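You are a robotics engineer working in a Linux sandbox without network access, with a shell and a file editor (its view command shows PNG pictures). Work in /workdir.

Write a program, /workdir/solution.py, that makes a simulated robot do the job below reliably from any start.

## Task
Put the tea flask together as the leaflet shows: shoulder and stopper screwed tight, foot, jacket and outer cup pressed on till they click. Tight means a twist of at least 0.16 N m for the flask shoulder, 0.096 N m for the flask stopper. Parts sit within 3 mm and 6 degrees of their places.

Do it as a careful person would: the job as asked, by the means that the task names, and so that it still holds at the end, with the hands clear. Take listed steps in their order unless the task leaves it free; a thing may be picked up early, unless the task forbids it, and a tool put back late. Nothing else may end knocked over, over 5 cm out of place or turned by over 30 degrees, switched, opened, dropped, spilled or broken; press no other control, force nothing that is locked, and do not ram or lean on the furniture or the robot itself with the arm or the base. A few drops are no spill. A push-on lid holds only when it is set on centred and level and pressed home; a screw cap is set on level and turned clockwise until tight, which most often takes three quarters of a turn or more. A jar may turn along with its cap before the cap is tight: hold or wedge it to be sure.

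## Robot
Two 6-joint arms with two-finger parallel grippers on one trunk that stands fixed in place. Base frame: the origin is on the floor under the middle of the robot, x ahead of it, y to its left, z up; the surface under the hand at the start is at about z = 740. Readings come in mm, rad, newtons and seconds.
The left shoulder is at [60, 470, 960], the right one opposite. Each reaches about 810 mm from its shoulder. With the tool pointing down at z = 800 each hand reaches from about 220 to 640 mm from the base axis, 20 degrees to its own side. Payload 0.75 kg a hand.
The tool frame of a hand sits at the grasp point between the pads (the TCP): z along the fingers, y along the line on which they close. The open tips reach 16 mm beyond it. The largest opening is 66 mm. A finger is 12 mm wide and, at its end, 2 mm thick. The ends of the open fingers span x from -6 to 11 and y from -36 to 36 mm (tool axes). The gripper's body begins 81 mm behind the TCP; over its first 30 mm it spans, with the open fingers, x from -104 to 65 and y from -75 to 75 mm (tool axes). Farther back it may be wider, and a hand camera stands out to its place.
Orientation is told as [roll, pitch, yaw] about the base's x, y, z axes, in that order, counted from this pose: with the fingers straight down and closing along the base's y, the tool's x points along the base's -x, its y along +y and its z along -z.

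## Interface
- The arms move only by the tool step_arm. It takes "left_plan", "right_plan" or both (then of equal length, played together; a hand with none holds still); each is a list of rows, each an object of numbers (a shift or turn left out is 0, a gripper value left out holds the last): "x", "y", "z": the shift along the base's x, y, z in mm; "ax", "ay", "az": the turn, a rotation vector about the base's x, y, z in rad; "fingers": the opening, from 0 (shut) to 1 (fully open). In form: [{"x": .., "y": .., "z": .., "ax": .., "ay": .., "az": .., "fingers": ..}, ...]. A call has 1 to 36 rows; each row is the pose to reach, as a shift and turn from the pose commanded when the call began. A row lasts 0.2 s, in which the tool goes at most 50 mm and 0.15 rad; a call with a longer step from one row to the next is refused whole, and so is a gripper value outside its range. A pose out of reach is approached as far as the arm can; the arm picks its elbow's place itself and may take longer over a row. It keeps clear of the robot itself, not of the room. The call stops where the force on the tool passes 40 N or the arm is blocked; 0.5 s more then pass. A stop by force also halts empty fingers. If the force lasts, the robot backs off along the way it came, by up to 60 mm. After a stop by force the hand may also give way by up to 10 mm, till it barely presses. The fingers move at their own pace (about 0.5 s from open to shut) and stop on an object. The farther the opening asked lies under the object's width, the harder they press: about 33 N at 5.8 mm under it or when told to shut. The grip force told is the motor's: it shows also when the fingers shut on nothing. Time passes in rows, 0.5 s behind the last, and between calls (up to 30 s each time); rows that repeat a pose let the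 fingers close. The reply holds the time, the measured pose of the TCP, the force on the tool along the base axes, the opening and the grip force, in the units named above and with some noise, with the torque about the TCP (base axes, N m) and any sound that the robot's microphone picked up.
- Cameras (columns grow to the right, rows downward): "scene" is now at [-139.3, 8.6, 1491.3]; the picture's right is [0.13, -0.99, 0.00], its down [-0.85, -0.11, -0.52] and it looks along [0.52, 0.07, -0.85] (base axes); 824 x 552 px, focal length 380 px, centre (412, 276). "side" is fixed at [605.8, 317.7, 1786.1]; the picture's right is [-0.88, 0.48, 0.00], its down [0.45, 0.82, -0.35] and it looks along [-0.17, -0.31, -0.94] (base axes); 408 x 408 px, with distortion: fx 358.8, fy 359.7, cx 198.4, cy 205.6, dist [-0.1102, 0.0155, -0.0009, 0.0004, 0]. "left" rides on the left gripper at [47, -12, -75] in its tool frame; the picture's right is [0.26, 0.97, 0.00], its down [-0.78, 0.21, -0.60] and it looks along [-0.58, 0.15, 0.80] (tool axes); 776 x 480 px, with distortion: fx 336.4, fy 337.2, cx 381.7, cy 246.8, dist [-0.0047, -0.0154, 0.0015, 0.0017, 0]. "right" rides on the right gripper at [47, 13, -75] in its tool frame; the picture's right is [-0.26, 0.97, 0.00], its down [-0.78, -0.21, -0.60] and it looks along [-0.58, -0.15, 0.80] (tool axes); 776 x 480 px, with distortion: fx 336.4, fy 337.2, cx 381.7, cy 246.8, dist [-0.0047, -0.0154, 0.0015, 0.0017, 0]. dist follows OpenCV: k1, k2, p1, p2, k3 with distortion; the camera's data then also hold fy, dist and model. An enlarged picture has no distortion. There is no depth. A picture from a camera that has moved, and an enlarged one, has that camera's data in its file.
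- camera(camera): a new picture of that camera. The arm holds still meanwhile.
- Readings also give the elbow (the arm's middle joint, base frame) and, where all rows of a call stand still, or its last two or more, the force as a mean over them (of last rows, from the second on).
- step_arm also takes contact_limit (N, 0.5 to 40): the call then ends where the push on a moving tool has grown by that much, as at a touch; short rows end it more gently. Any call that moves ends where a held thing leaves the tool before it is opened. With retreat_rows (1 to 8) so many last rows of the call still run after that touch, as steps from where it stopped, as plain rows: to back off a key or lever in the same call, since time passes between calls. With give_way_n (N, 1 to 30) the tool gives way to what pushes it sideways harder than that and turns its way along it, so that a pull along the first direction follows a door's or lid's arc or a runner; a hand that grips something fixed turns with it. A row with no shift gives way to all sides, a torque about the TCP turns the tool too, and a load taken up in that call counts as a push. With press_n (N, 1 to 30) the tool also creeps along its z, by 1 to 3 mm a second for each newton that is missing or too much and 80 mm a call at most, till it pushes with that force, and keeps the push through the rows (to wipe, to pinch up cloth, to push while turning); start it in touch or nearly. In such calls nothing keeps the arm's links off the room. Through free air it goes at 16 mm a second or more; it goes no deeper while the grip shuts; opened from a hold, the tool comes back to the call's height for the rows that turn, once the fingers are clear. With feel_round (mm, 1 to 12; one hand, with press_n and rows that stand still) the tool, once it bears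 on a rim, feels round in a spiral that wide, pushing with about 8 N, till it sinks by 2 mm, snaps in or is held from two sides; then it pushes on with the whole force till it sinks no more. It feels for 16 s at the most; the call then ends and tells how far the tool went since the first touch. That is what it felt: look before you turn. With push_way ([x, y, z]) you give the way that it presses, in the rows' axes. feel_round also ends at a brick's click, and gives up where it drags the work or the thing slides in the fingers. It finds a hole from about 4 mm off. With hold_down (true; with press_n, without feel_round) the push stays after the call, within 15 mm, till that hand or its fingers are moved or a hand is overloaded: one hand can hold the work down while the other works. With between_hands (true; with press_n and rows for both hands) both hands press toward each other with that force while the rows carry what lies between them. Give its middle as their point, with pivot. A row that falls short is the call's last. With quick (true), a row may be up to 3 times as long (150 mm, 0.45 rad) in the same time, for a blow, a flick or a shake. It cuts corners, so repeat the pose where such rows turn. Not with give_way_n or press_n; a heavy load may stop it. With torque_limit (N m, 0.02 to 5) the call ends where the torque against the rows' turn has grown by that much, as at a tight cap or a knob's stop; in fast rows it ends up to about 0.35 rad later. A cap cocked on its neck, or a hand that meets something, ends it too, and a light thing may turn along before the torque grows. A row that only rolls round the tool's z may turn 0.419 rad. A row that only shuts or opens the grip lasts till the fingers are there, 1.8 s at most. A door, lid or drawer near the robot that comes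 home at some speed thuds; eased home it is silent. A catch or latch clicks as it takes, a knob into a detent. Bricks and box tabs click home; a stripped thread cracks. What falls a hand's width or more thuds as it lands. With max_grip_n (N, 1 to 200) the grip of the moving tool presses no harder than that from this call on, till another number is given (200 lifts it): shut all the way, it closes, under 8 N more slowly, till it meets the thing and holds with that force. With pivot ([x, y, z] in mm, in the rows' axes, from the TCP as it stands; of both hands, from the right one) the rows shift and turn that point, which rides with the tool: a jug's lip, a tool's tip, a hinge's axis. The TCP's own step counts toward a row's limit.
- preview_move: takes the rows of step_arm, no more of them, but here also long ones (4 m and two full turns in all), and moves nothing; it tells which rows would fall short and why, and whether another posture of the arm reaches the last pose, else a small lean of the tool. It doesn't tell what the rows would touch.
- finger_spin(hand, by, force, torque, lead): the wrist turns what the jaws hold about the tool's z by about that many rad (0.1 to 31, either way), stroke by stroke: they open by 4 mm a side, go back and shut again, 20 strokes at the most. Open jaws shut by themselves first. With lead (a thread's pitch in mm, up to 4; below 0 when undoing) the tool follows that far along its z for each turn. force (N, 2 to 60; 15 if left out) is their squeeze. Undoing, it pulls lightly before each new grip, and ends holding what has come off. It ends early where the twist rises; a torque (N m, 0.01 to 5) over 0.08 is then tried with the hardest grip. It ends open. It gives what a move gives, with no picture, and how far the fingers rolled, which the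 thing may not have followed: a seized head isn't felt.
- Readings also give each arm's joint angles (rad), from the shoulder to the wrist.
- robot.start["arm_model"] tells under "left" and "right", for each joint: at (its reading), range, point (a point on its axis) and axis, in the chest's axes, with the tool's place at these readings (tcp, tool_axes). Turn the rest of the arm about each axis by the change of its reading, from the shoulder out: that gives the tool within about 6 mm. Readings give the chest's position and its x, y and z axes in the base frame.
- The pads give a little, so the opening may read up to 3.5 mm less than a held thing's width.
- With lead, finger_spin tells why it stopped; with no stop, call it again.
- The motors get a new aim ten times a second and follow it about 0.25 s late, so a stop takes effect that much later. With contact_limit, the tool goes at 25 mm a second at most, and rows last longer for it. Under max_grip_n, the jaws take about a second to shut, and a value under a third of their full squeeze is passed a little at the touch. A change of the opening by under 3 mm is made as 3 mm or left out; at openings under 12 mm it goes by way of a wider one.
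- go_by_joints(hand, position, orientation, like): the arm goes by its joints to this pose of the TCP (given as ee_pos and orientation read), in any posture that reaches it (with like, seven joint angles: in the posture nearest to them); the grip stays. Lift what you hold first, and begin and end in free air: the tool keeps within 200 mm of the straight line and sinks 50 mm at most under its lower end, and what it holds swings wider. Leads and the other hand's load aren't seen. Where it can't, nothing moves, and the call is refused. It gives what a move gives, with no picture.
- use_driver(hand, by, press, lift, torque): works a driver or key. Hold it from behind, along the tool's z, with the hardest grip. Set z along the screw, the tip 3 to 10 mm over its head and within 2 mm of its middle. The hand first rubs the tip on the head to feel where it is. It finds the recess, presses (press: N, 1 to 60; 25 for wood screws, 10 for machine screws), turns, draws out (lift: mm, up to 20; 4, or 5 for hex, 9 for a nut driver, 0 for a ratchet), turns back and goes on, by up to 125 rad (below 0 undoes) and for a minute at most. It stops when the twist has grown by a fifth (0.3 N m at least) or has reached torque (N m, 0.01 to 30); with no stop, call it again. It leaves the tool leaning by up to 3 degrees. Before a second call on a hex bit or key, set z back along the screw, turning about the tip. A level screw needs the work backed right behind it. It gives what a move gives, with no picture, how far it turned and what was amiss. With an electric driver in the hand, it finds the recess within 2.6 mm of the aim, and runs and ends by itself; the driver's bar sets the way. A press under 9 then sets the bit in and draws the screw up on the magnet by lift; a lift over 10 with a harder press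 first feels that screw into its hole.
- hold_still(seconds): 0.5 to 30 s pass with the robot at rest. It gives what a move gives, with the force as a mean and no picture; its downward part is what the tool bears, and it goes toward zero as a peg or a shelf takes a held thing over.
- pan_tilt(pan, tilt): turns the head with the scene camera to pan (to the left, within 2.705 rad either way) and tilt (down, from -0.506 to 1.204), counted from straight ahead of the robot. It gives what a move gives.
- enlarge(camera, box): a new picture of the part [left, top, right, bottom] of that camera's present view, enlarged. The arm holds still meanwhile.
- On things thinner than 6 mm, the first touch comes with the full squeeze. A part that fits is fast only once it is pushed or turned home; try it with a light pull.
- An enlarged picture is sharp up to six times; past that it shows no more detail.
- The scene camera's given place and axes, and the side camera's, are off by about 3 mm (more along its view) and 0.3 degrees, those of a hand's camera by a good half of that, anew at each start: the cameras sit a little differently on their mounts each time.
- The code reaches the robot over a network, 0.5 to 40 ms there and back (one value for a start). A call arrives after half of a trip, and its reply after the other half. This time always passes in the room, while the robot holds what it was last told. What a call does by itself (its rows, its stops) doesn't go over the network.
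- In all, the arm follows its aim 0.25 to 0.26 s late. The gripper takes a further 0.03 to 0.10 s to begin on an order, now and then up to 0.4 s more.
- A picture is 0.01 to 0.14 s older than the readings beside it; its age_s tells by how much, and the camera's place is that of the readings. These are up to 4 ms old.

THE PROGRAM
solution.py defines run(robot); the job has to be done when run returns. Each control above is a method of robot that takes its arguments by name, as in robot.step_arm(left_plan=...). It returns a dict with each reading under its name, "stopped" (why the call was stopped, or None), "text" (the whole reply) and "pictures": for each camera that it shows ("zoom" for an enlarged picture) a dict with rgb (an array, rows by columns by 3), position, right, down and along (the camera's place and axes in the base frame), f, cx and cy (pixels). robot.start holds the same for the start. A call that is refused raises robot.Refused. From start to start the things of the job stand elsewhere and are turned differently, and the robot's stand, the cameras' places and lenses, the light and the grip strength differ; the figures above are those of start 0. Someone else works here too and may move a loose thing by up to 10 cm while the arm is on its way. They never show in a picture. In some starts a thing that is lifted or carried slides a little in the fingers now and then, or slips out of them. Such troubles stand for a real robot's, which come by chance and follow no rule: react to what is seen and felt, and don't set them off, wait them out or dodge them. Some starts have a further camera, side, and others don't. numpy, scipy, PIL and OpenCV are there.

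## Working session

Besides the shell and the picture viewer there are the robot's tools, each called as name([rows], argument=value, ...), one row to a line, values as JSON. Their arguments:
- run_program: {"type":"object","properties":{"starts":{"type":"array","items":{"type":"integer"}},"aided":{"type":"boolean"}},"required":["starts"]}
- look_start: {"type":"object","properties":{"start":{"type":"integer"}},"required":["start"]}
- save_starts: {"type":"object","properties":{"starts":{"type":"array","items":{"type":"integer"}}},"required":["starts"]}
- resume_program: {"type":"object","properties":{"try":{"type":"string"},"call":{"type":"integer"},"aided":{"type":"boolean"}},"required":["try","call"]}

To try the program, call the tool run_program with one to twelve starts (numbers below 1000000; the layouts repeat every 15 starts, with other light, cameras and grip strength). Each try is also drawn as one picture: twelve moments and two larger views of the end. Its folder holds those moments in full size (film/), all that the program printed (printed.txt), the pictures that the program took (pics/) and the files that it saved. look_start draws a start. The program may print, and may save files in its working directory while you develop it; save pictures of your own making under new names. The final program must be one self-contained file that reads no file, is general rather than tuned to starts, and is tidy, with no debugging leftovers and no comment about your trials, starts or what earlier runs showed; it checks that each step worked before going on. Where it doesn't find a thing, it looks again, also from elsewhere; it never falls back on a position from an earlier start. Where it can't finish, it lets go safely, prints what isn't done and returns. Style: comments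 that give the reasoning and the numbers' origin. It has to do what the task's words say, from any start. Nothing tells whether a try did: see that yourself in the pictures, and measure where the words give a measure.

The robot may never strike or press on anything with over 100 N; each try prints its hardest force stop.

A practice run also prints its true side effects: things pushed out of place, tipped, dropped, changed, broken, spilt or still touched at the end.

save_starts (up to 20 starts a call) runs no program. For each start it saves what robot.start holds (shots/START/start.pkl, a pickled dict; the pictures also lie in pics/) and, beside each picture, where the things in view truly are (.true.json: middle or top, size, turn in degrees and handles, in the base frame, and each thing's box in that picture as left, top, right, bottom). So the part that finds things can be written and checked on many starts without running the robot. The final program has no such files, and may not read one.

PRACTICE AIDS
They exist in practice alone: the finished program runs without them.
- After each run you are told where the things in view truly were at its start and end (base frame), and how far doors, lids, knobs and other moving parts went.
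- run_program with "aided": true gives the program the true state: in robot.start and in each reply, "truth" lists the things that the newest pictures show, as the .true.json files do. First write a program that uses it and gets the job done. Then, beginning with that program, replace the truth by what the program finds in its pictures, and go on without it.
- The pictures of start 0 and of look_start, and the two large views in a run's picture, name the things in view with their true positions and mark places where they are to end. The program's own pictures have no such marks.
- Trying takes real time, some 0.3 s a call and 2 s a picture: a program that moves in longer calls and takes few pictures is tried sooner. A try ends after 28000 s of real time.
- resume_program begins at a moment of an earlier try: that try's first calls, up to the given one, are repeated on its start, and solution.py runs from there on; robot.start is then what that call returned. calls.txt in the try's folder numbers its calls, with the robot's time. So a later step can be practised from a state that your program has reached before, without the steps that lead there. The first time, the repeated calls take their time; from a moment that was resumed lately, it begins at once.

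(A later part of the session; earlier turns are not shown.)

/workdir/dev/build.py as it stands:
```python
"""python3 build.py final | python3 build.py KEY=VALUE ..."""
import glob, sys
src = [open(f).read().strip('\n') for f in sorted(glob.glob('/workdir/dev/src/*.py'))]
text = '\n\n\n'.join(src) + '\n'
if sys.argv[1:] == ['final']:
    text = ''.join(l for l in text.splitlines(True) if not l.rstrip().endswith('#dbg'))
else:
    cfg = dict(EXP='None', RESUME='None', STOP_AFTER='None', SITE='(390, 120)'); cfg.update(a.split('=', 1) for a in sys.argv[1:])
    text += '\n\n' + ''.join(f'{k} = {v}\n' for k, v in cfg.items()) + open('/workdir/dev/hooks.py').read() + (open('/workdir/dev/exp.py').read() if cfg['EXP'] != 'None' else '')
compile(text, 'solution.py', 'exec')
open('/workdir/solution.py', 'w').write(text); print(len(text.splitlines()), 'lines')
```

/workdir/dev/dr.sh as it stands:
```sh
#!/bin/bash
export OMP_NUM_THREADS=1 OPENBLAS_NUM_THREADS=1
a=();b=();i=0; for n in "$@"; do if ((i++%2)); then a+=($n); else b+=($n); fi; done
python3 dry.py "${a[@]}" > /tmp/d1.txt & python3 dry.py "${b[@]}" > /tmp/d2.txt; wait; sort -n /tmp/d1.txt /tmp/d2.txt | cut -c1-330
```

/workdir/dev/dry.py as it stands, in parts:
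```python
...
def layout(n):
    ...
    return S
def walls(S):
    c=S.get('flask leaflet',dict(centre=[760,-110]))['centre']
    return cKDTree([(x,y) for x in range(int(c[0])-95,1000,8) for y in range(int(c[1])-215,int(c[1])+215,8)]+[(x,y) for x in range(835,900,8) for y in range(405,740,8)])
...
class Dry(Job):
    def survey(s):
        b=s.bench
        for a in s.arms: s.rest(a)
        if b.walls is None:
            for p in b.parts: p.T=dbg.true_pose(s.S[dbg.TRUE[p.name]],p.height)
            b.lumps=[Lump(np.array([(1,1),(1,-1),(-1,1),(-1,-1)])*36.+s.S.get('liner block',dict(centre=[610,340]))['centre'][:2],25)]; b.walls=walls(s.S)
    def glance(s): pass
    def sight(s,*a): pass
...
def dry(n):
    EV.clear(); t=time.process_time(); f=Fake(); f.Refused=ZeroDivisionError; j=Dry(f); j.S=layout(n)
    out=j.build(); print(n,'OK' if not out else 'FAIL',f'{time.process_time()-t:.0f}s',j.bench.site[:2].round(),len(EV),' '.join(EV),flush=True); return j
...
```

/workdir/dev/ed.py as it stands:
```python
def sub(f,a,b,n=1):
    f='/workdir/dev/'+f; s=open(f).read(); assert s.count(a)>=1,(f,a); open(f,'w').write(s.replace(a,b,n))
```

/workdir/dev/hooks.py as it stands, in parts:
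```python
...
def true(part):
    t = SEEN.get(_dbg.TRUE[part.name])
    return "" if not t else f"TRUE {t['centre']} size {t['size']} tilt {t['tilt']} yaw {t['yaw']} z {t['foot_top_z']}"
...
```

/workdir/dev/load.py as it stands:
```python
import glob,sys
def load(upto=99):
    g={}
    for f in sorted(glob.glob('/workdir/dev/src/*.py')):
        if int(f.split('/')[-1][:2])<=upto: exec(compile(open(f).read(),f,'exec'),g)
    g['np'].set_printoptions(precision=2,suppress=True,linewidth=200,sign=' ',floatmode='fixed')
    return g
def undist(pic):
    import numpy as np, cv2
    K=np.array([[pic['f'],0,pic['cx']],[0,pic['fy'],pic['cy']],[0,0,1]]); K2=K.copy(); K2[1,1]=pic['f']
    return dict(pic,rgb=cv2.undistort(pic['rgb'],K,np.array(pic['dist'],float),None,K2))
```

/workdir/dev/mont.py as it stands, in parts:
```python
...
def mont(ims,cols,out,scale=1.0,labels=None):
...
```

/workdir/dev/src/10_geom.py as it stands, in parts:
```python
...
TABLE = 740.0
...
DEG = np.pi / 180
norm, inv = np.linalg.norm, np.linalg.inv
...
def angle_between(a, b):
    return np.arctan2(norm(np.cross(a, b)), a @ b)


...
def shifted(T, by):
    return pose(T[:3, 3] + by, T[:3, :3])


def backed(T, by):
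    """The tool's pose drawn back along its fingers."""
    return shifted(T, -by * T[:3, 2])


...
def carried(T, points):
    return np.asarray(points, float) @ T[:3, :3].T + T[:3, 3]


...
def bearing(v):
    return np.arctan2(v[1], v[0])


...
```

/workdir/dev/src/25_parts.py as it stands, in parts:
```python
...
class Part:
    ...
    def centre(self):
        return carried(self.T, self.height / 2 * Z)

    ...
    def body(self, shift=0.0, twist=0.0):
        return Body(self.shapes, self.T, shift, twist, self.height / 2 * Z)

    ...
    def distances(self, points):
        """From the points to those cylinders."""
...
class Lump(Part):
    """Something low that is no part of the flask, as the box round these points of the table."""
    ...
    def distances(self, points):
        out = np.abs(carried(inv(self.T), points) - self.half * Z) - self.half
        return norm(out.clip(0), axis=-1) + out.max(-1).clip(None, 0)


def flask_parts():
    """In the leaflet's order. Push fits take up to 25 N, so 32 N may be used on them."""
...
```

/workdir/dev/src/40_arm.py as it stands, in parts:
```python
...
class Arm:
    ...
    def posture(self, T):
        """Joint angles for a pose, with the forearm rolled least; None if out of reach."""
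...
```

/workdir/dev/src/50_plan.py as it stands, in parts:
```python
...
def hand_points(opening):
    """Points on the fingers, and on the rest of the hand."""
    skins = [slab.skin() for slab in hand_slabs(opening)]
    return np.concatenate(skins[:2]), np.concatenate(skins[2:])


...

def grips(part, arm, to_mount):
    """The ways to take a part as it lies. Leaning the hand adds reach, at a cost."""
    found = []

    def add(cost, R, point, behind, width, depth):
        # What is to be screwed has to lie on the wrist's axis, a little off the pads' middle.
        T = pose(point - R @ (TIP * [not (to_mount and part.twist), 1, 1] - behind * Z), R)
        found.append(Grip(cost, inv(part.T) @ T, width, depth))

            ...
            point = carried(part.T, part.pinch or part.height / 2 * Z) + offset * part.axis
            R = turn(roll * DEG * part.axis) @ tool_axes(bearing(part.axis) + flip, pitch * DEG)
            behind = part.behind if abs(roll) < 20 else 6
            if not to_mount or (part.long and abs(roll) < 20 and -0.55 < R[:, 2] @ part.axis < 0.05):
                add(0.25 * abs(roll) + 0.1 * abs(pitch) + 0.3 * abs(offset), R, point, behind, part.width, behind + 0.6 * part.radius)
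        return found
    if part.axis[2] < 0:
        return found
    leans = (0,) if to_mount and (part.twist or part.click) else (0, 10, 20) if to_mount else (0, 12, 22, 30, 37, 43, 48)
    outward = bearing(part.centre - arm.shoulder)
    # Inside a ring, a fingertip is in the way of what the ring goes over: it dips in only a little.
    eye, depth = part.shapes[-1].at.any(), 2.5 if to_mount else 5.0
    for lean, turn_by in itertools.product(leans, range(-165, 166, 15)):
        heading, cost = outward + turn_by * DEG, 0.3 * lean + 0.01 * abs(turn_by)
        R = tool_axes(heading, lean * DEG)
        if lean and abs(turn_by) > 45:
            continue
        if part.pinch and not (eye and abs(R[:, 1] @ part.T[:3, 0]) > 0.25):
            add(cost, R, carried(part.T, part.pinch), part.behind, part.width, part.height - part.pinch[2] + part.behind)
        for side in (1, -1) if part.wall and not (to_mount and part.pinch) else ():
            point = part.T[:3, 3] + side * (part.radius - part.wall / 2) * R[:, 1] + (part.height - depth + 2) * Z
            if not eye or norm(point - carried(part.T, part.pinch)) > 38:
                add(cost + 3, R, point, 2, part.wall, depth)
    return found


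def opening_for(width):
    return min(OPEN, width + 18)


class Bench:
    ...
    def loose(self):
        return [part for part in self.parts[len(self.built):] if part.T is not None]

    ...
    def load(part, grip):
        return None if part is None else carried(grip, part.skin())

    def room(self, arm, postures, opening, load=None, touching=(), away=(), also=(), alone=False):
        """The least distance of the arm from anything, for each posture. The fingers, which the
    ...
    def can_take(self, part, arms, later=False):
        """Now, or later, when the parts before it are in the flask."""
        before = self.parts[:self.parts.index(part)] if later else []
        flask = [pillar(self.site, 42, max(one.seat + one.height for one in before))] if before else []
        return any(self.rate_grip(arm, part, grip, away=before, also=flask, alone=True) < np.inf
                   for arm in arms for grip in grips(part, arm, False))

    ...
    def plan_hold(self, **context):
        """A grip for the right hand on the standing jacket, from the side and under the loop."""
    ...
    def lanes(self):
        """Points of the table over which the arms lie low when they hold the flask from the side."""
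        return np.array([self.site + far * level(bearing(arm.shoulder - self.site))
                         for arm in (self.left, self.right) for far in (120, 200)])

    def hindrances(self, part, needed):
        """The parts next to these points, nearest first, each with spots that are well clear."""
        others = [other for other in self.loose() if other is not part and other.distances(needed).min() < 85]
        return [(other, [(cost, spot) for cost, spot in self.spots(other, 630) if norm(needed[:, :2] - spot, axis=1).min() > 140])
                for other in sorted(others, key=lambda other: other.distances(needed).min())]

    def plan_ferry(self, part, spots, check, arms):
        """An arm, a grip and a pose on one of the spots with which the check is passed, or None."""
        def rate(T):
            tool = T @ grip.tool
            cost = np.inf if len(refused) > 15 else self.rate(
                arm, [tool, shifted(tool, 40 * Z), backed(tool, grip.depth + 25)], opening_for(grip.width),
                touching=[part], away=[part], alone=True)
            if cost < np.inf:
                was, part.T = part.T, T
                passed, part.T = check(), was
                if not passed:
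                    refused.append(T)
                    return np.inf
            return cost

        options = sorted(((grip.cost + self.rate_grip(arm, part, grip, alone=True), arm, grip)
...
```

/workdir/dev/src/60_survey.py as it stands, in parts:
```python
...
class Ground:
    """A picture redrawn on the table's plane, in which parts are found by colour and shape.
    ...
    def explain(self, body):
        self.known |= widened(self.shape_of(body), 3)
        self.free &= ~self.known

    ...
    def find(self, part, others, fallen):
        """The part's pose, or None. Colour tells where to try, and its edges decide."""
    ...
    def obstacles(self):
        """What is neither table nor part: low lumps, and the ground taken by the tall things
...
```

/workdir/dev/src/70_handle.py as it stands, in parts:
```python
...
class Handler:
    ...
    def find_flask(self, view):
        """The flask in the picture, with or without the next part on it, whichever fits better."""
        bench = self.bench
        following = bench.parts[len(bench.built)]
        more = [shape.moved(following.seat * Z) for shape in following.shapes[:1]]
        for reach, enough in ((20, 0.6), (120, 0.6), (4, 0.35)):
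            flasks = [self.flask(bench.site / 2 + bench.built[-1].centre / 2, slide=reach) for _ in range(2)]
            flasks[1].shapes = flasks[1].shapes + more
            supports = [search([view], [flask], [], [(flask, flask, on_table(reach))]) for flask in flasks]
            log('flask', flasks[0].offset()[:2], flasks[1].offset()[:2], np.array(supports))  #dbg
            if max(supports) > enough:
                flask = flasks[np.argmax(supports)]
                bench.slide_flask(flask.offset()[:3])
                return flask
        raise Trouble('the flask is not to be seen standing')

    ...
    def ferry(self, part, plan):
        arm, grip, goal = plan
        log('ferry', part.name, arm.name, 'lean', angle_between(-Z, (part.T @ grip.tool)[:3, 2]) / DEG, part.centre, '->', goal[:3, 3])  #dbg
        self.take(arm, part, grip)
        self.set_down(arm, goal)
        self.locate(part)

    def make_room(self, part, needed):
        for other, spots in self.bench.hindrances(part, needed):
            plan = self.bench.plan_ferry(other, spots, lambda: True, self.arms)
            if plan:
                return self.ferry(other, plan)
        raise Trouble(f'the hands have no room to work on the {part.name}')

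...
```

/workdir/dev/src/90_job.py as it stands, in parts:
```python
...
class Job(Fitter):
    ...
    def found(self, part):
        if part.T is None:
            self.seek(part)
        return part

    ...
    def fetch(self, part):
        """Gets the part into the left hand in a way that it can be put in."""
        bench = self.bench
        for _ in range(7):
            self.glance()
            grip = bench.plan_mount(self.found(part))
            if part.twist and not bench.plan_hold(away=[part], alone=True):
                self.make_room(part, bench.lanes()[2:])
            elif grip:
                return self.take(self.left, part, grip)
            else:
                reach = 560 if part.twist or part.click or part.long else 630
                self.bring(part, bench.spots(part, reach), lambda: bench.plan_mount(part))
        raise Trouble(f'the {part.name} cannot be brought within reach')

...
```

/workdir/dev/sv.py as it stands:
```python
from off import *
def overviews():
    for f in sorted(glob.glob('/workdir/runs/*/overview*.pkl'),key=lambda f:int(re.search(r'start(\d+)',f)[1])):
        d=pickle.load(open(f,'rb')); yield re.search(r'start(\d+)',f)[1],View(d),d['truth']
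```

```bash
cd /workdir/dev && cat mont.py off.py && ls /workdir/shots/5/pics /workdir/runs && python3 - <<'E'
import json,glob
for n in range(15):
    S={}
    for f in sorted(glob.glob(f'/workdir/shots/{n}/pics/*.true.json')):
        d=json.load(open(f))
        for t in (d if isinstance(d,list) else d.get('things',d)): S[t['name']]=t
    t=S.get('flask leaflet'); print(n,t and (t['centre'],t['size'],t['yaw']), [ (k,v['centre']) for k,v in S.items() if 'mug' in k or 'block' in k])
E
```

```text
import numpy as np, cv2
from PIL import Image
def bright(a,g=0.7):
    return np.clip((a/255.)**g*270,0,255).astype('uint8')
def mont(ims,cols,out,scale=1.0,labels=None):
    ims=[cv2.resize(np.ascontiguousarray(i),None,fx=scale,fy=scale,interpolation=cv2.INTER_AREA) if scale!=1 else i for i in ims]
    h=max(i.shape[0] for i in ims); w=max(i.shape[1] for i in ims)
    W=np.zeros((h*((len(ims)+cols-1)//cols),w*cols,3),'uint8')
    for k,i in enumerate(ims):
        y,x=(k//cols)*h,(k%cols)*w; W[y:y+i.shape[0],x:x+i.shape[1]]=i
        if labels: cv2.putText(W,str(labels[k]),(x+3,y+14),0,.45,(255,255,0),1)
    Image.fromarray(W).save('/workdir/pics/'+out+'.png')
"""Offline: the program's globals with a job restored from a checkpoint."""
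import glob, pickle, subprocess
from load import load
G=load(); G.update(EXP=None,RESUME=None,STOP_AFTER=None,SITE=(390,120)); exec(open('/workdir/dev/hooks.py').read(),G); G['OFFLINE']=True; globals().update(G); import dbg
class Fake:
    Refused=Exception
    def __init__(s,n=0): s.start=pickle.load(open(f'/workdir/shots/{n}/start.pkl','rb'))
def job_at(run,tag):
    G['RESUME']=glob.glob(f'/workdir/runs/{run}*/ck_{tag}.pkl')[0]
    return Job(Fake())
def traces(run):
    out=[]
    with open(glob.glob(f'/workdir/runs/{run}*/trace.pkl')[0],'rb') as f:
        while True:
            try: out.append(pickle.load(f))
            except EOFError: return out
def replies(run):
    out={}
    with open(glob.glob(f'/workdir/runs/{run}*/replies.pkl')[0],'rb') as f:
        while True:
            try: r=pickle.load(f); out[r[0]]=r[1:]
            except EOFError: return out
def unpack(reply):
    return dict(reply,pictures={k:dict(p,rgb=cv2.imdecode(p['rgb'],1)) for k,p in reply['pictures'].items()})
class End(BaseException): pass
class Replay:
    """Gives back the recorded replies; stops where the program asks for something else."""
    class Refused(Exception): pass
    def __init__(s,run,stop=1e9):
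        s.rec=replies(run); s.stop=stop; d=glob.glob(f'/workdir/runs/{run}*')[0]
        s.start=pickle.load(open(d+'/start.pkl' if os.path.exists(d+'/start.pkl') else '/workdir/shots/0/start.pkl','rb'))
    def __getattr__(s,name):
        def call(**kw):
            n=G['CALLS'][0]
            if n>s.stop or n not in s.rec or s.rec[n][0]!=name: raise End(f'{n} {name} vs {s.rec.get(n,[None])[0]}')
            return unpack(s.rec[n][2])
        return call
def replay(run,ck=None,stop=1e9):
    """ck: (run, tag) of the checkpoint to begin at"""
    G['RESUME']=ck and glob.glob(f'/workdir/runs/{ck[0]}*/ck_{ck[1]}.pkl')[0]; G['CALLS'][0]=0
    os.makedirs('/workdir/runs/999_replay',exist_ok=True); os.chdir('/workdir/runs/999_replay'); subprocess.run('rm -rf o',shell=True)
    try: G['run'](Replay(run,stop))
    except End as e: print('END',e)
/workdir/runs:
002_start0
003_start0
004_start0
005_start0
006_start0
007_start0
008_start0
009_start0
010_start0
011_start0
012_start0
013_start0
014_start0
015_start0
016_start0
017_start0
018_start0
019_start0
020_start0
021_start0
022_start1
022_start10
022_start2
022_start3
022_start4
022_start5
022_start6
022_start8
023_start0
999_replay

/workdir/shots/5/pics:
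000_left.json
000_left.png
000_left.true.json
000_right.json
000_right.png
000_right.true.json
000_scene.json
000_scene.png
000_scene.true.json
000_side.json
000_side.png
000_side.true.json
0 None [('liner block', [610.0, 290.0, 752.0])]
1 None [('liner block', [610.0, 340.0, 752.0])]
2 ([765.0, -167.0, 873.0], [420.0, 193.0, 265.0], -94.0) []
3 None [('liner block', [610.0, 390.0, 752.0])]
4 None [('liner block', [610.0, 340.0, 752.0])]
5 None []
6 ([733.0, -135.0, 873.0], [420.0, 193.0, 265.0], -91.0) []
7 None []
8 None [('liner block', [610.0, 440.0, 752.0])]
9 None [('liner block', [610.0, 290.0, 752.0])]
10 None []
11 None []
12 None []
13 None [('liner block', [610.0, 390.0, 752.0])]
14 ([740.0, -167.0, 873.0], [420.0, 193.0, 265.0], -98.0) [('liner block', [610.0, 340.0, 752.0])]
```

```bash
cd /workdir/dev && python3 - <<'E'
from mont import *
ims=[np.array(Image.open(f'/workdir/shots/{n}/pics/000_scene.png').convert('RGB'))[40:400,130:700] for n in (5,11,14,7)]
mont(ims,2,'a',1.3,[5,11,14,7])
E
cat t12.py
```

```text
from sv import *
from mont import mont
import time
FALLEN=os.environ.get('F'); ims=[]; only=sys.argv[1:]
for n,v,tr in overviews():
    if only and n not in only: continue
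    t0=time.process_time(); g=Ground(v); found=[]; line=[]
    for p in sorted(flask_parts(),key=lambda p:-p.radius*p.height):
        G['STATS'].clear(); p.T=g.find(p,found,FALLEN); S=sorted(G['STATS'],key=lambda s:-s[1])
        t=tr.get(dbg.TRUE[p.name]); 
        if p.T is None: line.append(f'{p.name} NONE {S[0][1:4] if S else 0}'); continue
        found.append(p.body()); g.explain(found[-1])
        if t:
            T=dbg.true_pose(t,p.height); e=p.centre-carried(T,p.height/2*Z); a=angle_between(T[:3,2],p.axis)/DEG
            if p.name=='loop': a=angle_between(T[:3,0],p.T[:3,0])/DEG
            rival=[s for s in S if norm(s[4]-S[0][4])>10 or angle_between(s[5],S[0][5])>.5]
            r=rival[0][1] if rival else 0
            if norm(e)>12 or a>4 or S[0][2]<0.8 or S[0][3]<.45 or r>S[0][1]*.8: line.append(f'{p.name} e{e.round()} a{a:.0f} s{S[0][1:4]} rival {r}')
    lumps,walls=g.obstacles()
    print(n,f'{time.process_time()-t0:.0f}s',[(*l.T[:2,3].astype(int).tolist(),*(2*l.half[:2]).astype(int).tolist()) for l in lumps],tr.get('liner block',{}).get('centre'),line)
    im=np.zeros((*g.busy.shape,3),'u1'); im[g.busy]=120; im[g.large]=(60,60,160); im[g.known]=(0,160,0)
    for x,y in walls.data: im[int((x-140)/2),int((y+520)/2)]=(255,255,0)
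    ims.append(im[::-1,::-1])
mont(ims,3,'a',0.8)
```

View /workdir/pics/a.png

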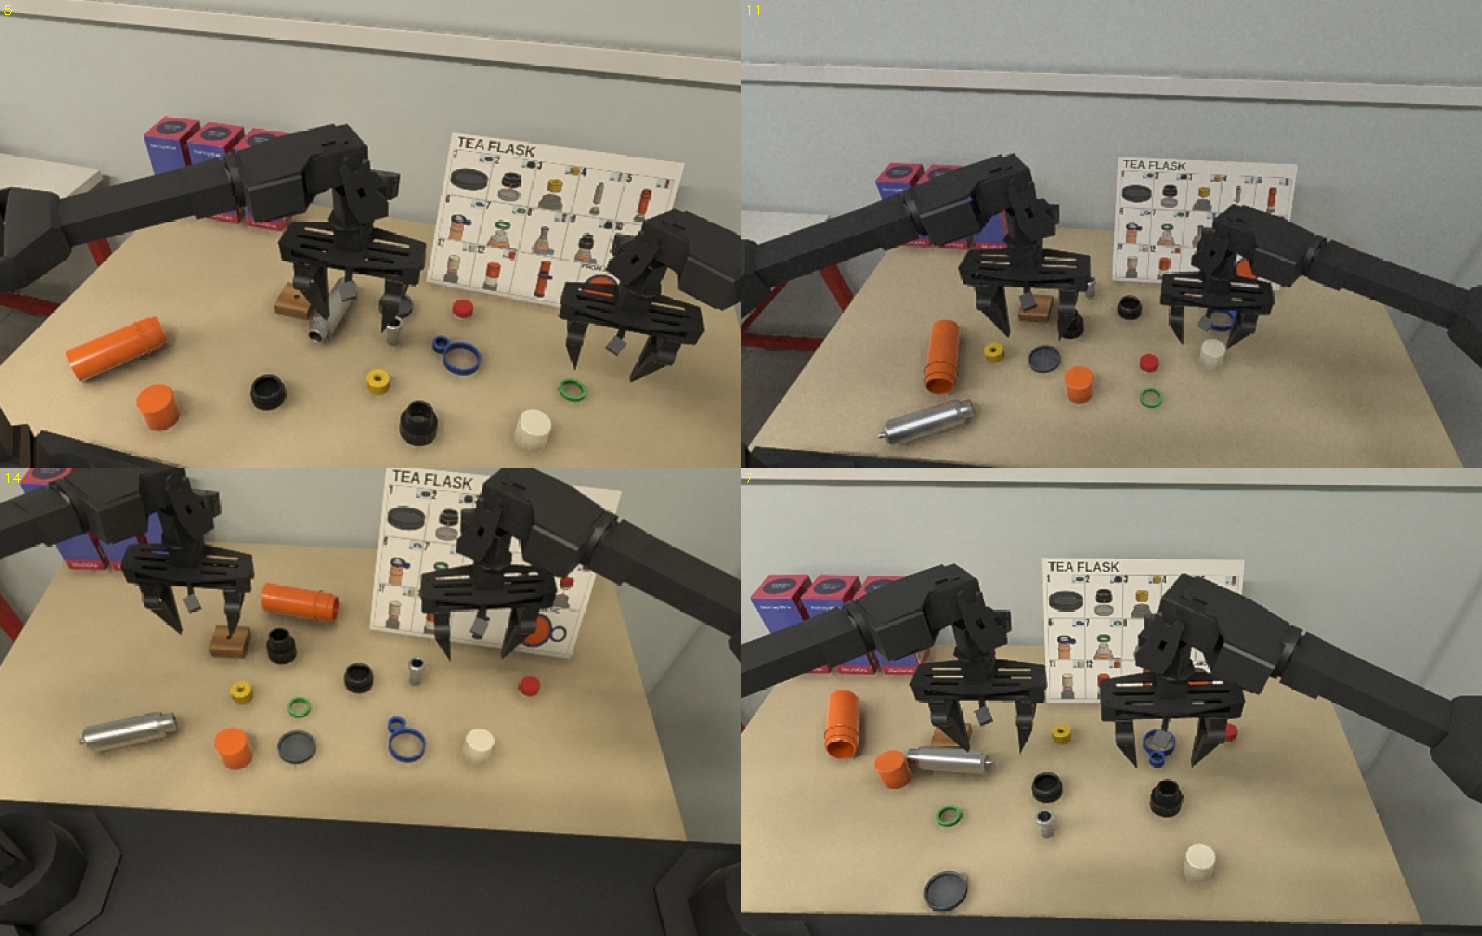

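```bash
cd /workdir/dev && cat sv.py exp.py && export OMP_NUM_THREADS=1 OPENBLAS_NUM_THREADS=1 && cat > mkwalls.py <<'E'
from sv import *
out=pickle.load(open('walls.pkl','rb')) if os.path.exists('walls.pkl') else {}
for n,v,tr in overviews():
    k=int(re.findall(r'\d+',n)[-1])%15
    if k in out: continue
    g=Ground(v); found=[]; P={}
    for p in sorted(flask_parts(),key=lambda p:-p.radius*p.height):
        p.T=g.find(p,found,False); P[p.name]=p.T
        if p.T is not None: found.append(p.body()); g.explain(found[-1])
    lumps,walls=g.obstacles()
    out[k]=dict(walls=walls.data,lumps=[carried(l.T,l.half*np.array([(1,1,0),(1,-1,0),(-1,1,0),(-1,-1,0)])) for l in lumps],parts=P); print(n,k,len(lumps))
pickle.dump(out,open('walls.pkl','wb'))
E
python3 mkwalls.py
cat > t15.py <<'E'
from dry import *
j=dry(14); b=j.bench; p=b['jacket']; a=j.left
for g in grips(p,a,False):
    T=p.T@g.tool; qs=[a.posture(x) for x in (T,backed(T,25),backed(T,g.depth+35),shifted(T,40*Z))]
    if all(q is not None for q in qs):
        low=carried(T,hand_points(66)[0])[:,2].min()-TABLE
        print(round(g.cost,1),round(angle_between(-Z,T[:3,2])/DEG),round(low,1),b.room(a,np.array(qs),66,touching=[p],alone=True),b.room(a,np.array(qs),66,touching=[p],alone=True,away=b.parts),np.ptp(np.array(qs)[:,3]).round(2))
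E
python3 t15.py | head -40
```

```text
from off import *
def overviews():
    for f in sorted(glob.glob('/workdir/runs/*/overview*.pkl'),key=lambda f:int(re.search(r'start(\d+)',f)[1])):
        d=pickle.load(open(f,'rb')); yield re.search(r'start(\d+)',f)[1],View(d),d['truth']
def experiment(job):
    v = job.eyes.overview(); job.robot.camera(camera='scene')
    v.image = None
    pickle.dump(dict(rgb=v.rgb, f=v.f, cx=v.origin[0] + .5, cy=v.origin[1] + .5, position=v.T[:3, 3], right=v.T[:3, 0], down=v.T[:3, 1], along=v.T[:3, 2], truth=SEEN), open('overview.pkl', 'wb'))
1 1 1
2 2 1
3 3 1
4 4 1
5 5 1
6 6 1
8 8 1
10 10 1
14 FAIL 4s [ 341.00  119.00] 4 boot:l0 foot:l12 loop:l0 !!jacket: the hands have no room to work on the jacket
19.0 34 6.4 [  6.17  18.11  29.86  40.33] [ 46.26  60.80  74.19  77.07] 0.04
10.2 41 4.0 [-6.92  7.44 18.30 29.79] [ 43.35  55.84  66.95  52.17] 0.11
20.8 41 3.4 [-7.41  7.75 18.35 29.40] [ 36.75  48.27  67.67  68.32] 0.1
14.4 41 4.3 [-6.68  7.67 19.62 29.98] [ 38.48  42.83  56.59  38.48] 0.12
22.9 41 4.7 [  0.77  12.61  29.89  11.09] [ 11.09  21.02  42.65  11.09] 0.12
10.0 37 6.1 [  1.91  17.42  28.99  38.05] [ 47.94  59.54  79.40  80.40] 0.07
20.5 37 5.5 [  7.31  21.99  35.36  43.35] [ 29.02  45.23  59.12  67.17] 0.08
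14.2 37 6.3 [-1.11 14.28 27.66 36.11] [ 48.18  68.18  84.58  66.67] 0.07
11.8 43 3.2 [-8.30  5.04 17.85 27.17] [ 37.65  48.12  62.59  70.61] 0.15
22.2 43 2.6 [-2.92 10.82 25.19 32.70] [ 17.53  32.32  50.34  55.10] 0.17
15.9 43 3.5 [-11.04   2.10  17.06  25.96] [ 37.90  56.10  68.73  69.54] 0.14
24.4 43 3.9 [-11.39   2.58  20.05  26.45] [ 38.39  56.58  78.64  43.13] 0.11
13.2 49 2.8 [-8.35  3.89 19.45 25.36] [ 23.97  24.19  42.92  52.30] 0.19
23.8 49 2.2 [  2.89  19.18  35.39  35.71] [  2.89  19.18  35.39  42.89] 0.16
17.4 49 3.0 [-8.82  2.47 17.21 20.79] [ 28.75  34.10  43.60  61.14] 0.2
25.9 49 3.5 [-9.28 -3.82 13.08 15.23] [ 29.23  45.52  55.03  69.23] 0.22
13.2 49 3.0 [-5.68  5.82 20.08 24.56] [ 17.09  18.40  39.87  46.42] 0.19
23.8 49 2.4 [-0.16 16.13 34.45 36.43] [-0.16 16.13 34.45 39.84] 0.16
17.4 49 3.2 [-11.15   0.58  17.15  20.44] [ 25.70  27.27  40.11  54.64] 0.2
10.0 37 6.2 [  3.43  16.36  28.99  37.86] [ 45.53  53.96  75.77  75.80] 0.08
20.5 37 5.6 [  9.25  22.53  36.01  43.36] [ 25.50  41.49  57.76  63.15] 0.08
14.2 37 6.4 [  0.41  14.40  27.76  35.84] [ 46.44  62.44  80.06  83.61] 0.07
11.8 43 3.3 [-9.89  3.86 17.83 27.21] [ 36.06  41.87  58.91  64.93] 0.16
22.2 43 2.7 [-4.52  9.42 26.26 32.20] [ 12.89  29.77  48.86  52.60] 0.18
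15.9 43 3.6 [-9.65  3.69 17.06 24.68] [ 36.30  52.13  63.85  73.83] 0.15
24.4 43 4.0 [-11.67   0.99  19.37  24.86] [ 36.79  52.35  77.97  76.79] 0.12
19.0 34 6.4 [  6.15  18.05  30.05  40.25] [ 41.55  57.60  73.58  74.99] 0.04
10.2 41 4.0 [-6.89  7.30 18.33 29.70] [ 43.32  62.19  83.22  83.32] 0.11
20.8 41 3.4 [-7.38  7.64 18.58 29.30] [ 30.70  44.42  66.11  65.25] 0.1
14.4 41 4.3 [-6.71  7.21 19.25 29.85] [ 43.56  62.43  89.23  83.07] 0.12
22.9 41 4.7 [-6.23  9.12 28.40 32.79] [ 44.05  58.98  67.36  55.68] 0.12
22.2 43 2.6 [-11.49   2.27  17.23  25.52] [ 37.36  55.61  81.53  77.36] 0.13
```

```bash
cd /workdir/dev && export OMP_NUM_THREADS=1 OPENBLAS_NUM_THREADS=1 && python3 - <<'E'
from ed import sub
sub('src/50_plan.py','''def grips(part, arm, to_mount):''','''def supposing(part, T, check):
    """What the check would give if the part lay at T, or were gone."""
    was, part.T = part.T, T
    outcome, part.T = check(), was
    return outcome


def grips(part, arm, to_mount):''')
sub('src/50_plan.py','''    def hindrances(self, part, needed):
        """The parts next to these points, nearest first, each with spots that are well clear."""
        others = [other for other in self.loose() if other is not part and other.distances(needed).min() < 85]
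        return [(other, [(cost, spot) for cost, spot in self.spots(other, 630) if norm(needed[:, :2] - spot, axis=1).min() > 140])
                for other in sorted(others, key=lambda other: other.distances(needed).min())]
''','''    def hindrances(self, part, needed, possible):
        """The parts next to these points, each with spots that are well clear of them: first
        those without which the work would be possible, then the nearest."""
        others = [other for other in self.loose() if other is not part and other.distances(needed).min() < 150]
        for other in sorted(others, key=lambda other: (not supposing(other, None, possible), other.distances(needed).min())):
            yield other, [(cost, spot) for cost, spot in self.spots(other, 630) if norm(needed[:, :2] - spot, axis=1).min() > 140]
''')
sub('src/50_plan.py','''            if cost < np.inf:
                was, part.T = part.T, T
                passed, part.T = check(), was
                if not passed:
                    refused.append(T)
                    return np.inf
            return cost
''','''            if cost < np.inf and not supposing(part, T, check):
                refused.append(T)
                return np.inf
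            return cost
''')
sub('src/70_handle.py','''    def make_room(self, part, needed):
        for other, spots in self.bench.hindrances(part, needed):''','''    def make_room(self, part, needed, possible):
        for other, spots in self.bench.hindrances(part, needed, possible):''')
s=open('src/70_handle.py').read()
i=s.index("        bench = self.bench\n        plan = bench.plan_ferry(part, spots, wanted")
s=s[:i]+'''        def reachable():
            return bench.can_take(part, [self.left])

        def planned():
            return bench.plan_ferry(part, spots, wanted, self.arms) or (
                not reachable() and bench.plan_ferry(part, bench.spots(part, 720), reachable, [self.right]))
        bench = self.bench
        plan = planned()
        if plan:
            self.ferry(part, plan)
        else:
            self.make_room(part, np.array([part.centre, *bench.lanes()[slice(2) if reachable() else slice(2, 4)]]), planned)
'''
open('src/70_handle.py','w').write(s)
sub('src/90_job.py','''            if part.twist and not bench.plan_hold(away=[part], alone=True):
                self.make_room(part, bench.lanes()[2:])''','''            hold = functools.partial(bench.plan_hold, away=[part], alone=True)
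            if part.twist and not hold():
                self.make_room(part, bench.lanes()[2:], hold)''')
sub('dry.py',"b.walls=walls(s.S)","b.walls=walls(s.S)\n            if s.n in REAL: b.lumps=[Lump(l,25) for l in REAL[s.n]['lumps']]; b.walls=cKDTree(REAL[s.n]['walls'])")
sub('dry.py',"j.S=layout(n)","j.S=layout(n); j.n=n")
sub('dry.py',"def walls(S):","REAL=pickle.load(open('/workdir/dev/walls.pkl','rb'))\ndef walls(S):")
E
python3 build.py && time ./dr.sh 0 1 2 3 4 5 6 7 8 9 10 11 12 13 14
```

```text
2102 lines
0 OK 10s [ 331.00   89.00] 6 boot:l12 cushion:l37 loop:r37 gasket:r0 stopper:r43 inner cup:r0
1 OK 25s [ 345.00  161.00] 6 liner:l0 boot:l0 jacket:l34 gasket:r0 strainer:r22 stopper:r0
2 OK 8s [ 340.00  154.00] 7 jacket:l0 boot:l22 cushion:l30 loop:r0 strainer:r12 shoulder:r0 stopper:l12
3 OK 10s [ 370.00  134.00] 6 shoulder:l0 boot:l22 loop:r0 strainer:l30 stopper:r43 inner cup:r0
4 OK 9s [ 376.00  142.00] 7 liner:l0 boot:l0 loop:r37 shoulder:l12 stopper:r0 inner cup:r0 outer cup:l37
5 FAIL 11s [ 344.00  113.00] 14 shoulder:l0 boot:l22 liner:l30 loop:l22 gasket:r0 inner cup:r0 LIMIT right [ 0.85  1.14  0.28  0.00  1.72 -0.00] inner cup:r12 inner cup:r0 inner cup:r12 inner cup:r12 inner cup:r12 inner cup:r0 !!stopper: the stopper cannot be brought within reach
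6 OK 11s [ 401.00  156.00] 8 outer cup:l0 boot:l0 cushion:l0 foot:l30 strainer:r0 shoulder:r0 stopper:l43 inner cup:r22
7 OK 23s [ 353.00  130.00] 8 strainer:l0 boot:l0 cushion:l43 liner:l26 loop:r37 shoulder:r0 stopper:r48 inner cup:r0
8 OK 11s [ 321.00   75.00] 6 inner cup:l0 boot:l0 foot:l22 jacket:l30 loop:r12 shoulder:l12
9 OK 13s [ 383.00  178.00] 9 boot:l0 foot:l30 cushion:r0 jacket:l21 loop:r0 gasket:r0 shoulder:r0 stopper:r43 inner cup:r0
10 OK 16s [ 385.00  122.00] 7 boot:l0 jacket:l34 loop:l22 gasket:r0 shoulder:r22 stopper:r43 inner cup:r12
11 OK 15s [ 370.00  145.00] 8 outer cup:l0 boot:l0 shoulder:l0 foot:l48 loop:r30 strainer:l48 stopper:r12 inner cup:r0
12 OK 10s [ 370.00  145.00] 5 strainer:l0 boot:l12 loop:r0 shoulder:r0 stopper:r37
13 OK 9s [ 344.00  168.00] 9 shoulder:l0 boot:l0 foot:l12 cushion:l30 liner:l26 loop:r30 gasket:r12 stopper:r37 inner cup:r0
14 OK 42s [ 337.00  114.00] 8 boot:l0 foot:l12 shoulder:l0 jacket:l41 loop:l0 strainer:r22 stopper:r0 inner cup:r0
real	1m59.228s
user	3m44.711s
sys	0m0.213s
```

```bash
cd /workdir/dev && export OMP_NUM_THREADS=1 OPENBLAS_NUM_THREADS=1 && cat > t15.py <<'E'
from dry import *
j=dry(5); b=j.bench; p=b['stopper']; a=j.left
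print(p.centre,b.walls.query(p.centre[:2]))
W=b.walls
for g in grips(p,a,False):
    T=p.T@g.tool; o=opening_for(g.width); qs=[a.posture(x) for x in (T,backed(T,25),backed(T,g.depth+35),shifted(T,40*Z))]
    if all(q is not None for q in qs):
        low=carried(T,hand_points(round(o))[0])[:,2].min()-TABLE
        r=b.room(a,np.array(qs),o,touching=[p],alone=True,away=b.parts); b.walls=None; r2=b.room(a,np.array(qs),o,touching=[p],alone=True,away=b.parts); b.walls=W
        print(round(g.cost,1),round(angle_between(-Z,T[:3,2])/DEG),round(bearing(T[:3,2])/DEG),round(low,1),b.room(a,np.array(qs),o,touching=[p],alone=True),r,r2)
d=W.data; print(d[norm(d-p.centre[:2],axis=1)<62])
E
python3 t15.py | cut -c1-200 | head -50
```

```text
5 FAIL 10s [ 355.00  121.00] 16 shoulder:l0 boot:l22 liner:l30 loop:l22 gasket:r0 inner cup:r0 LIMIT right [ 0.85  1.14  0.28  0.00  1.72 -0.00] inner cup:r0 inner cup:r0 LIMIT right [ 0.85  1.14  0.2
[ 675.00   69.00  753.00] (73.06161783043132, 195)
[]
```

```bash
cd /workdir/dev && python3 - <<'E'
import pickle,glob,json,numpy as np
s=pickle.load(open('/workdir/shots/5/start.pkl','rb'))
m=s['arm_model']['left']
for j in (m['joints'] if isinstance(m,dict) and 'joints' in m else m): print(j if not isinstance(j,dict) else (j['range']))
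for n in range(15):
    S={}
    for f in sorted(glob.glob(f'/workdir/shots/{n}/pics/*.true.json')):
        d=json.load(open(f))
        for t in (d if isinstance(d,list) else d.get('things',d)): S[t['name']]=t
    o=[]
    for k,t in S.items():
        if 'leaf' in k or 'mug' in k or 'block' in k: continue
        c=np.array(t['centre'][:2]); d=min(np.linalg.norm(c-[60,470]),np.linalg.norm(c-[60,-470]))
        if d>670: o.append((k,int(d)))
    print(n,len(S),o)
E
```

```text
at
range
point
axis
slides
tcp
tool_axes
0 13 []
1 13 [('flask jacket', 704)]
2 13 [('liner cushion', 674)]
3 13 [('flask stopper', 712)]
4 13 [('carry loop', 687), ('outer cup', 701)]
5 12 [('flask stopper', 734)]
6 13 [('flask foot', 672), ('flask stopper', 670)]
7 12 [('liner cushion', 670)]
8 13 [('flask jacket', 673)]
9 13 []
10 12 [('flask jacket', 685), ('flask stopper', 718)]
11 12 [('tea strainer', 709), ('flask foot', 728)]
12 12 []
13 13 [('carry loop', 675)]
14 14 [('flask jacket', 706)]
```

```bash
cd /workdir/dev && python3 - <<'E'
import pickle
s=pickle.load(open('/workdir/shots/5/start.pkl','rb'))
print(s['arm_model']['left']['range'],s['arm_model']['right']['range'])
E
```

```text
[[-3.05433, 3.05433], [-1.81514, 1.22173], [0.0, 0.0], [0.03491, 3.10669], [-3.05433, 3.05433], [-1.8326, 2.19911], [-3.05433, 3.05433]] [[-3.05433, 3.05433], [-1.81514, 1.22173], [0.0, 0.0], [0.03491, 3.10669], [-3.05433, 3.05433], [-1.8326, 2.19911], [-3.05433, 3.05433]]
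```

```bash
cd /workdir/dev && export OMP_NUM_THREADS=1 OPENBLAS_NUM_THREADS=1 && python3 - <<'E'
from ed import sub
sub('src/50_plan.py','(0, 12, 22, 30, 37, 43, 48)','(0, 12, 22, 30, 37, 43, 48, 53)')
sub('src/50_plan.py','''            add(cost, R, carried(part.T, part.pinch), part.behind, part.width, part.height - part.pinch[2] + part.behind)
''','''            # At the very end of the reach, the tips take only the top.
            height, behind = (part.pinch[2], part.behind) if lean < 45 else (max(part.pinch[2], part.height - 5.5), 3.5)
            add(cost, R, carried(part.T, (*part.pinch[:2], height)), behind, part.width, part.height - height + behind)
''')
E
python3 build.py && python3 t15.py | cut -c1-200 | head -20
```

```text
2104 lines
5 OK 13s [ 355.00  121.00] 7 shoulder:l0 boot:l22 liner:l30 loop:l22 gasket:r0 stopper:l53 inner cup:r0
[ 355.12  120.83  963.01] (392.87607072028436, 201)
1.7 0 145 221.0 [  6.00   6.00  28.50  19.00] [ 99.00  99.00  99.00  99.00] [ 99.00  99.00  99.00  99.00]
1.5 0 160 221.0 [  6.00   6.00  28.50  19.00] [ 99.00  99.00  99.00  99.00] [ 99.00  99.00  99.00  99.00]
1.4 0 175 221.0 [  6.00   5.99  28.50  19.00] [ 99.00  99.00  99.00  99.00] [ 99.00  99.00  99.00  99.00]
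1.2 0 -170 221.0 [  6.00   5.99  28.50  19.00] [ 99.00  99.00  99.00  99.00] [ 99.00  99.00  99.00  99.00]
1.1 0 -155 221.0 [  5.99   5.99  28.50  19.00] [ 99.00  99.00  99.00  99.00] [ 99.00  99.00  99.00  99.00]
0.9 0 -140 221.0 [  5.99   5.99  28.50  19.00] [ 99.00  99.00  99.00  99.00] [ 99.00  99.00  99.00  99.00]
0.8 0 -125 221.0 [  5.99   5.99  28.50  19.00] [ 99.00  99.00  99.00  99.00] [ 99.00  99.00  99.00  99.00]
0.6 0 -110 221.0 [  6.00   5.99  28.50  19.00] [ 99.00  99.00  99.00  99.00] [ 99.00  99.00  99.00  99.00]
0.5 0 -95 221.0 [  6.00   5.99  28.50  19.00] [ 99.00  99.00  99.00  99.00] [ 99.00  99.00  99.00  99.00]
0.3 0 -80 221.0 [  6.00   6.00  28.50  19.00] [ 99.00  99.00  99.00  99.00] [ 99.00  99.00  99.00  99.00]
0.1 0 -65 221.0 [  6.00   6.00  28.50  19.00] [ 99.00  99.00  99.00  99.00] [ 99.00  99.00  99.00  99.00]
0.0 0 -50 221.0 [  6.00   6.00  28.50  19.00] [ 99.00  99.00  99.00  99.00] [ 99.00  99.00  99.00  99.00]
0.1 0 -35 221.0 [  6.00   6.00  28.50  19.00] [ 99.00  99.00  99.00  99.00] [ 99.00  99.00  99.00  99.00]
0.3 0 -20 221.0 [  6.00   6.00  28.50  19.00] [ 99.00  99.00  99.00  99.00] [ 99.00  99.00  99.00  99.00]
0.5 0 -5 221.0 [  6.00   5.99  28.50  19.00] [ 99.00  99.00  99.00  99.00] [ 99.00  99.00  99.00  99.00]
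0.6 0 10 221.0 [  6.00   5.99  28.50  19.00] [ 99.00  99.00  99.00  99.00] [ 99.00  99.00  99.00  99.00]
0.8 0 25 221.0 [  5.99   5.99  28.50  19.00] [ 99.00  99.00  99.00  99.00] [ 99.00  99.00  99.00  99.00]
0.9 0 40 221.0 [  5.99   5.99  28.50  19.00] [ 99.00  99.00  99.00  99.00] [ 99.00  99.00  99.00  99.00]
```

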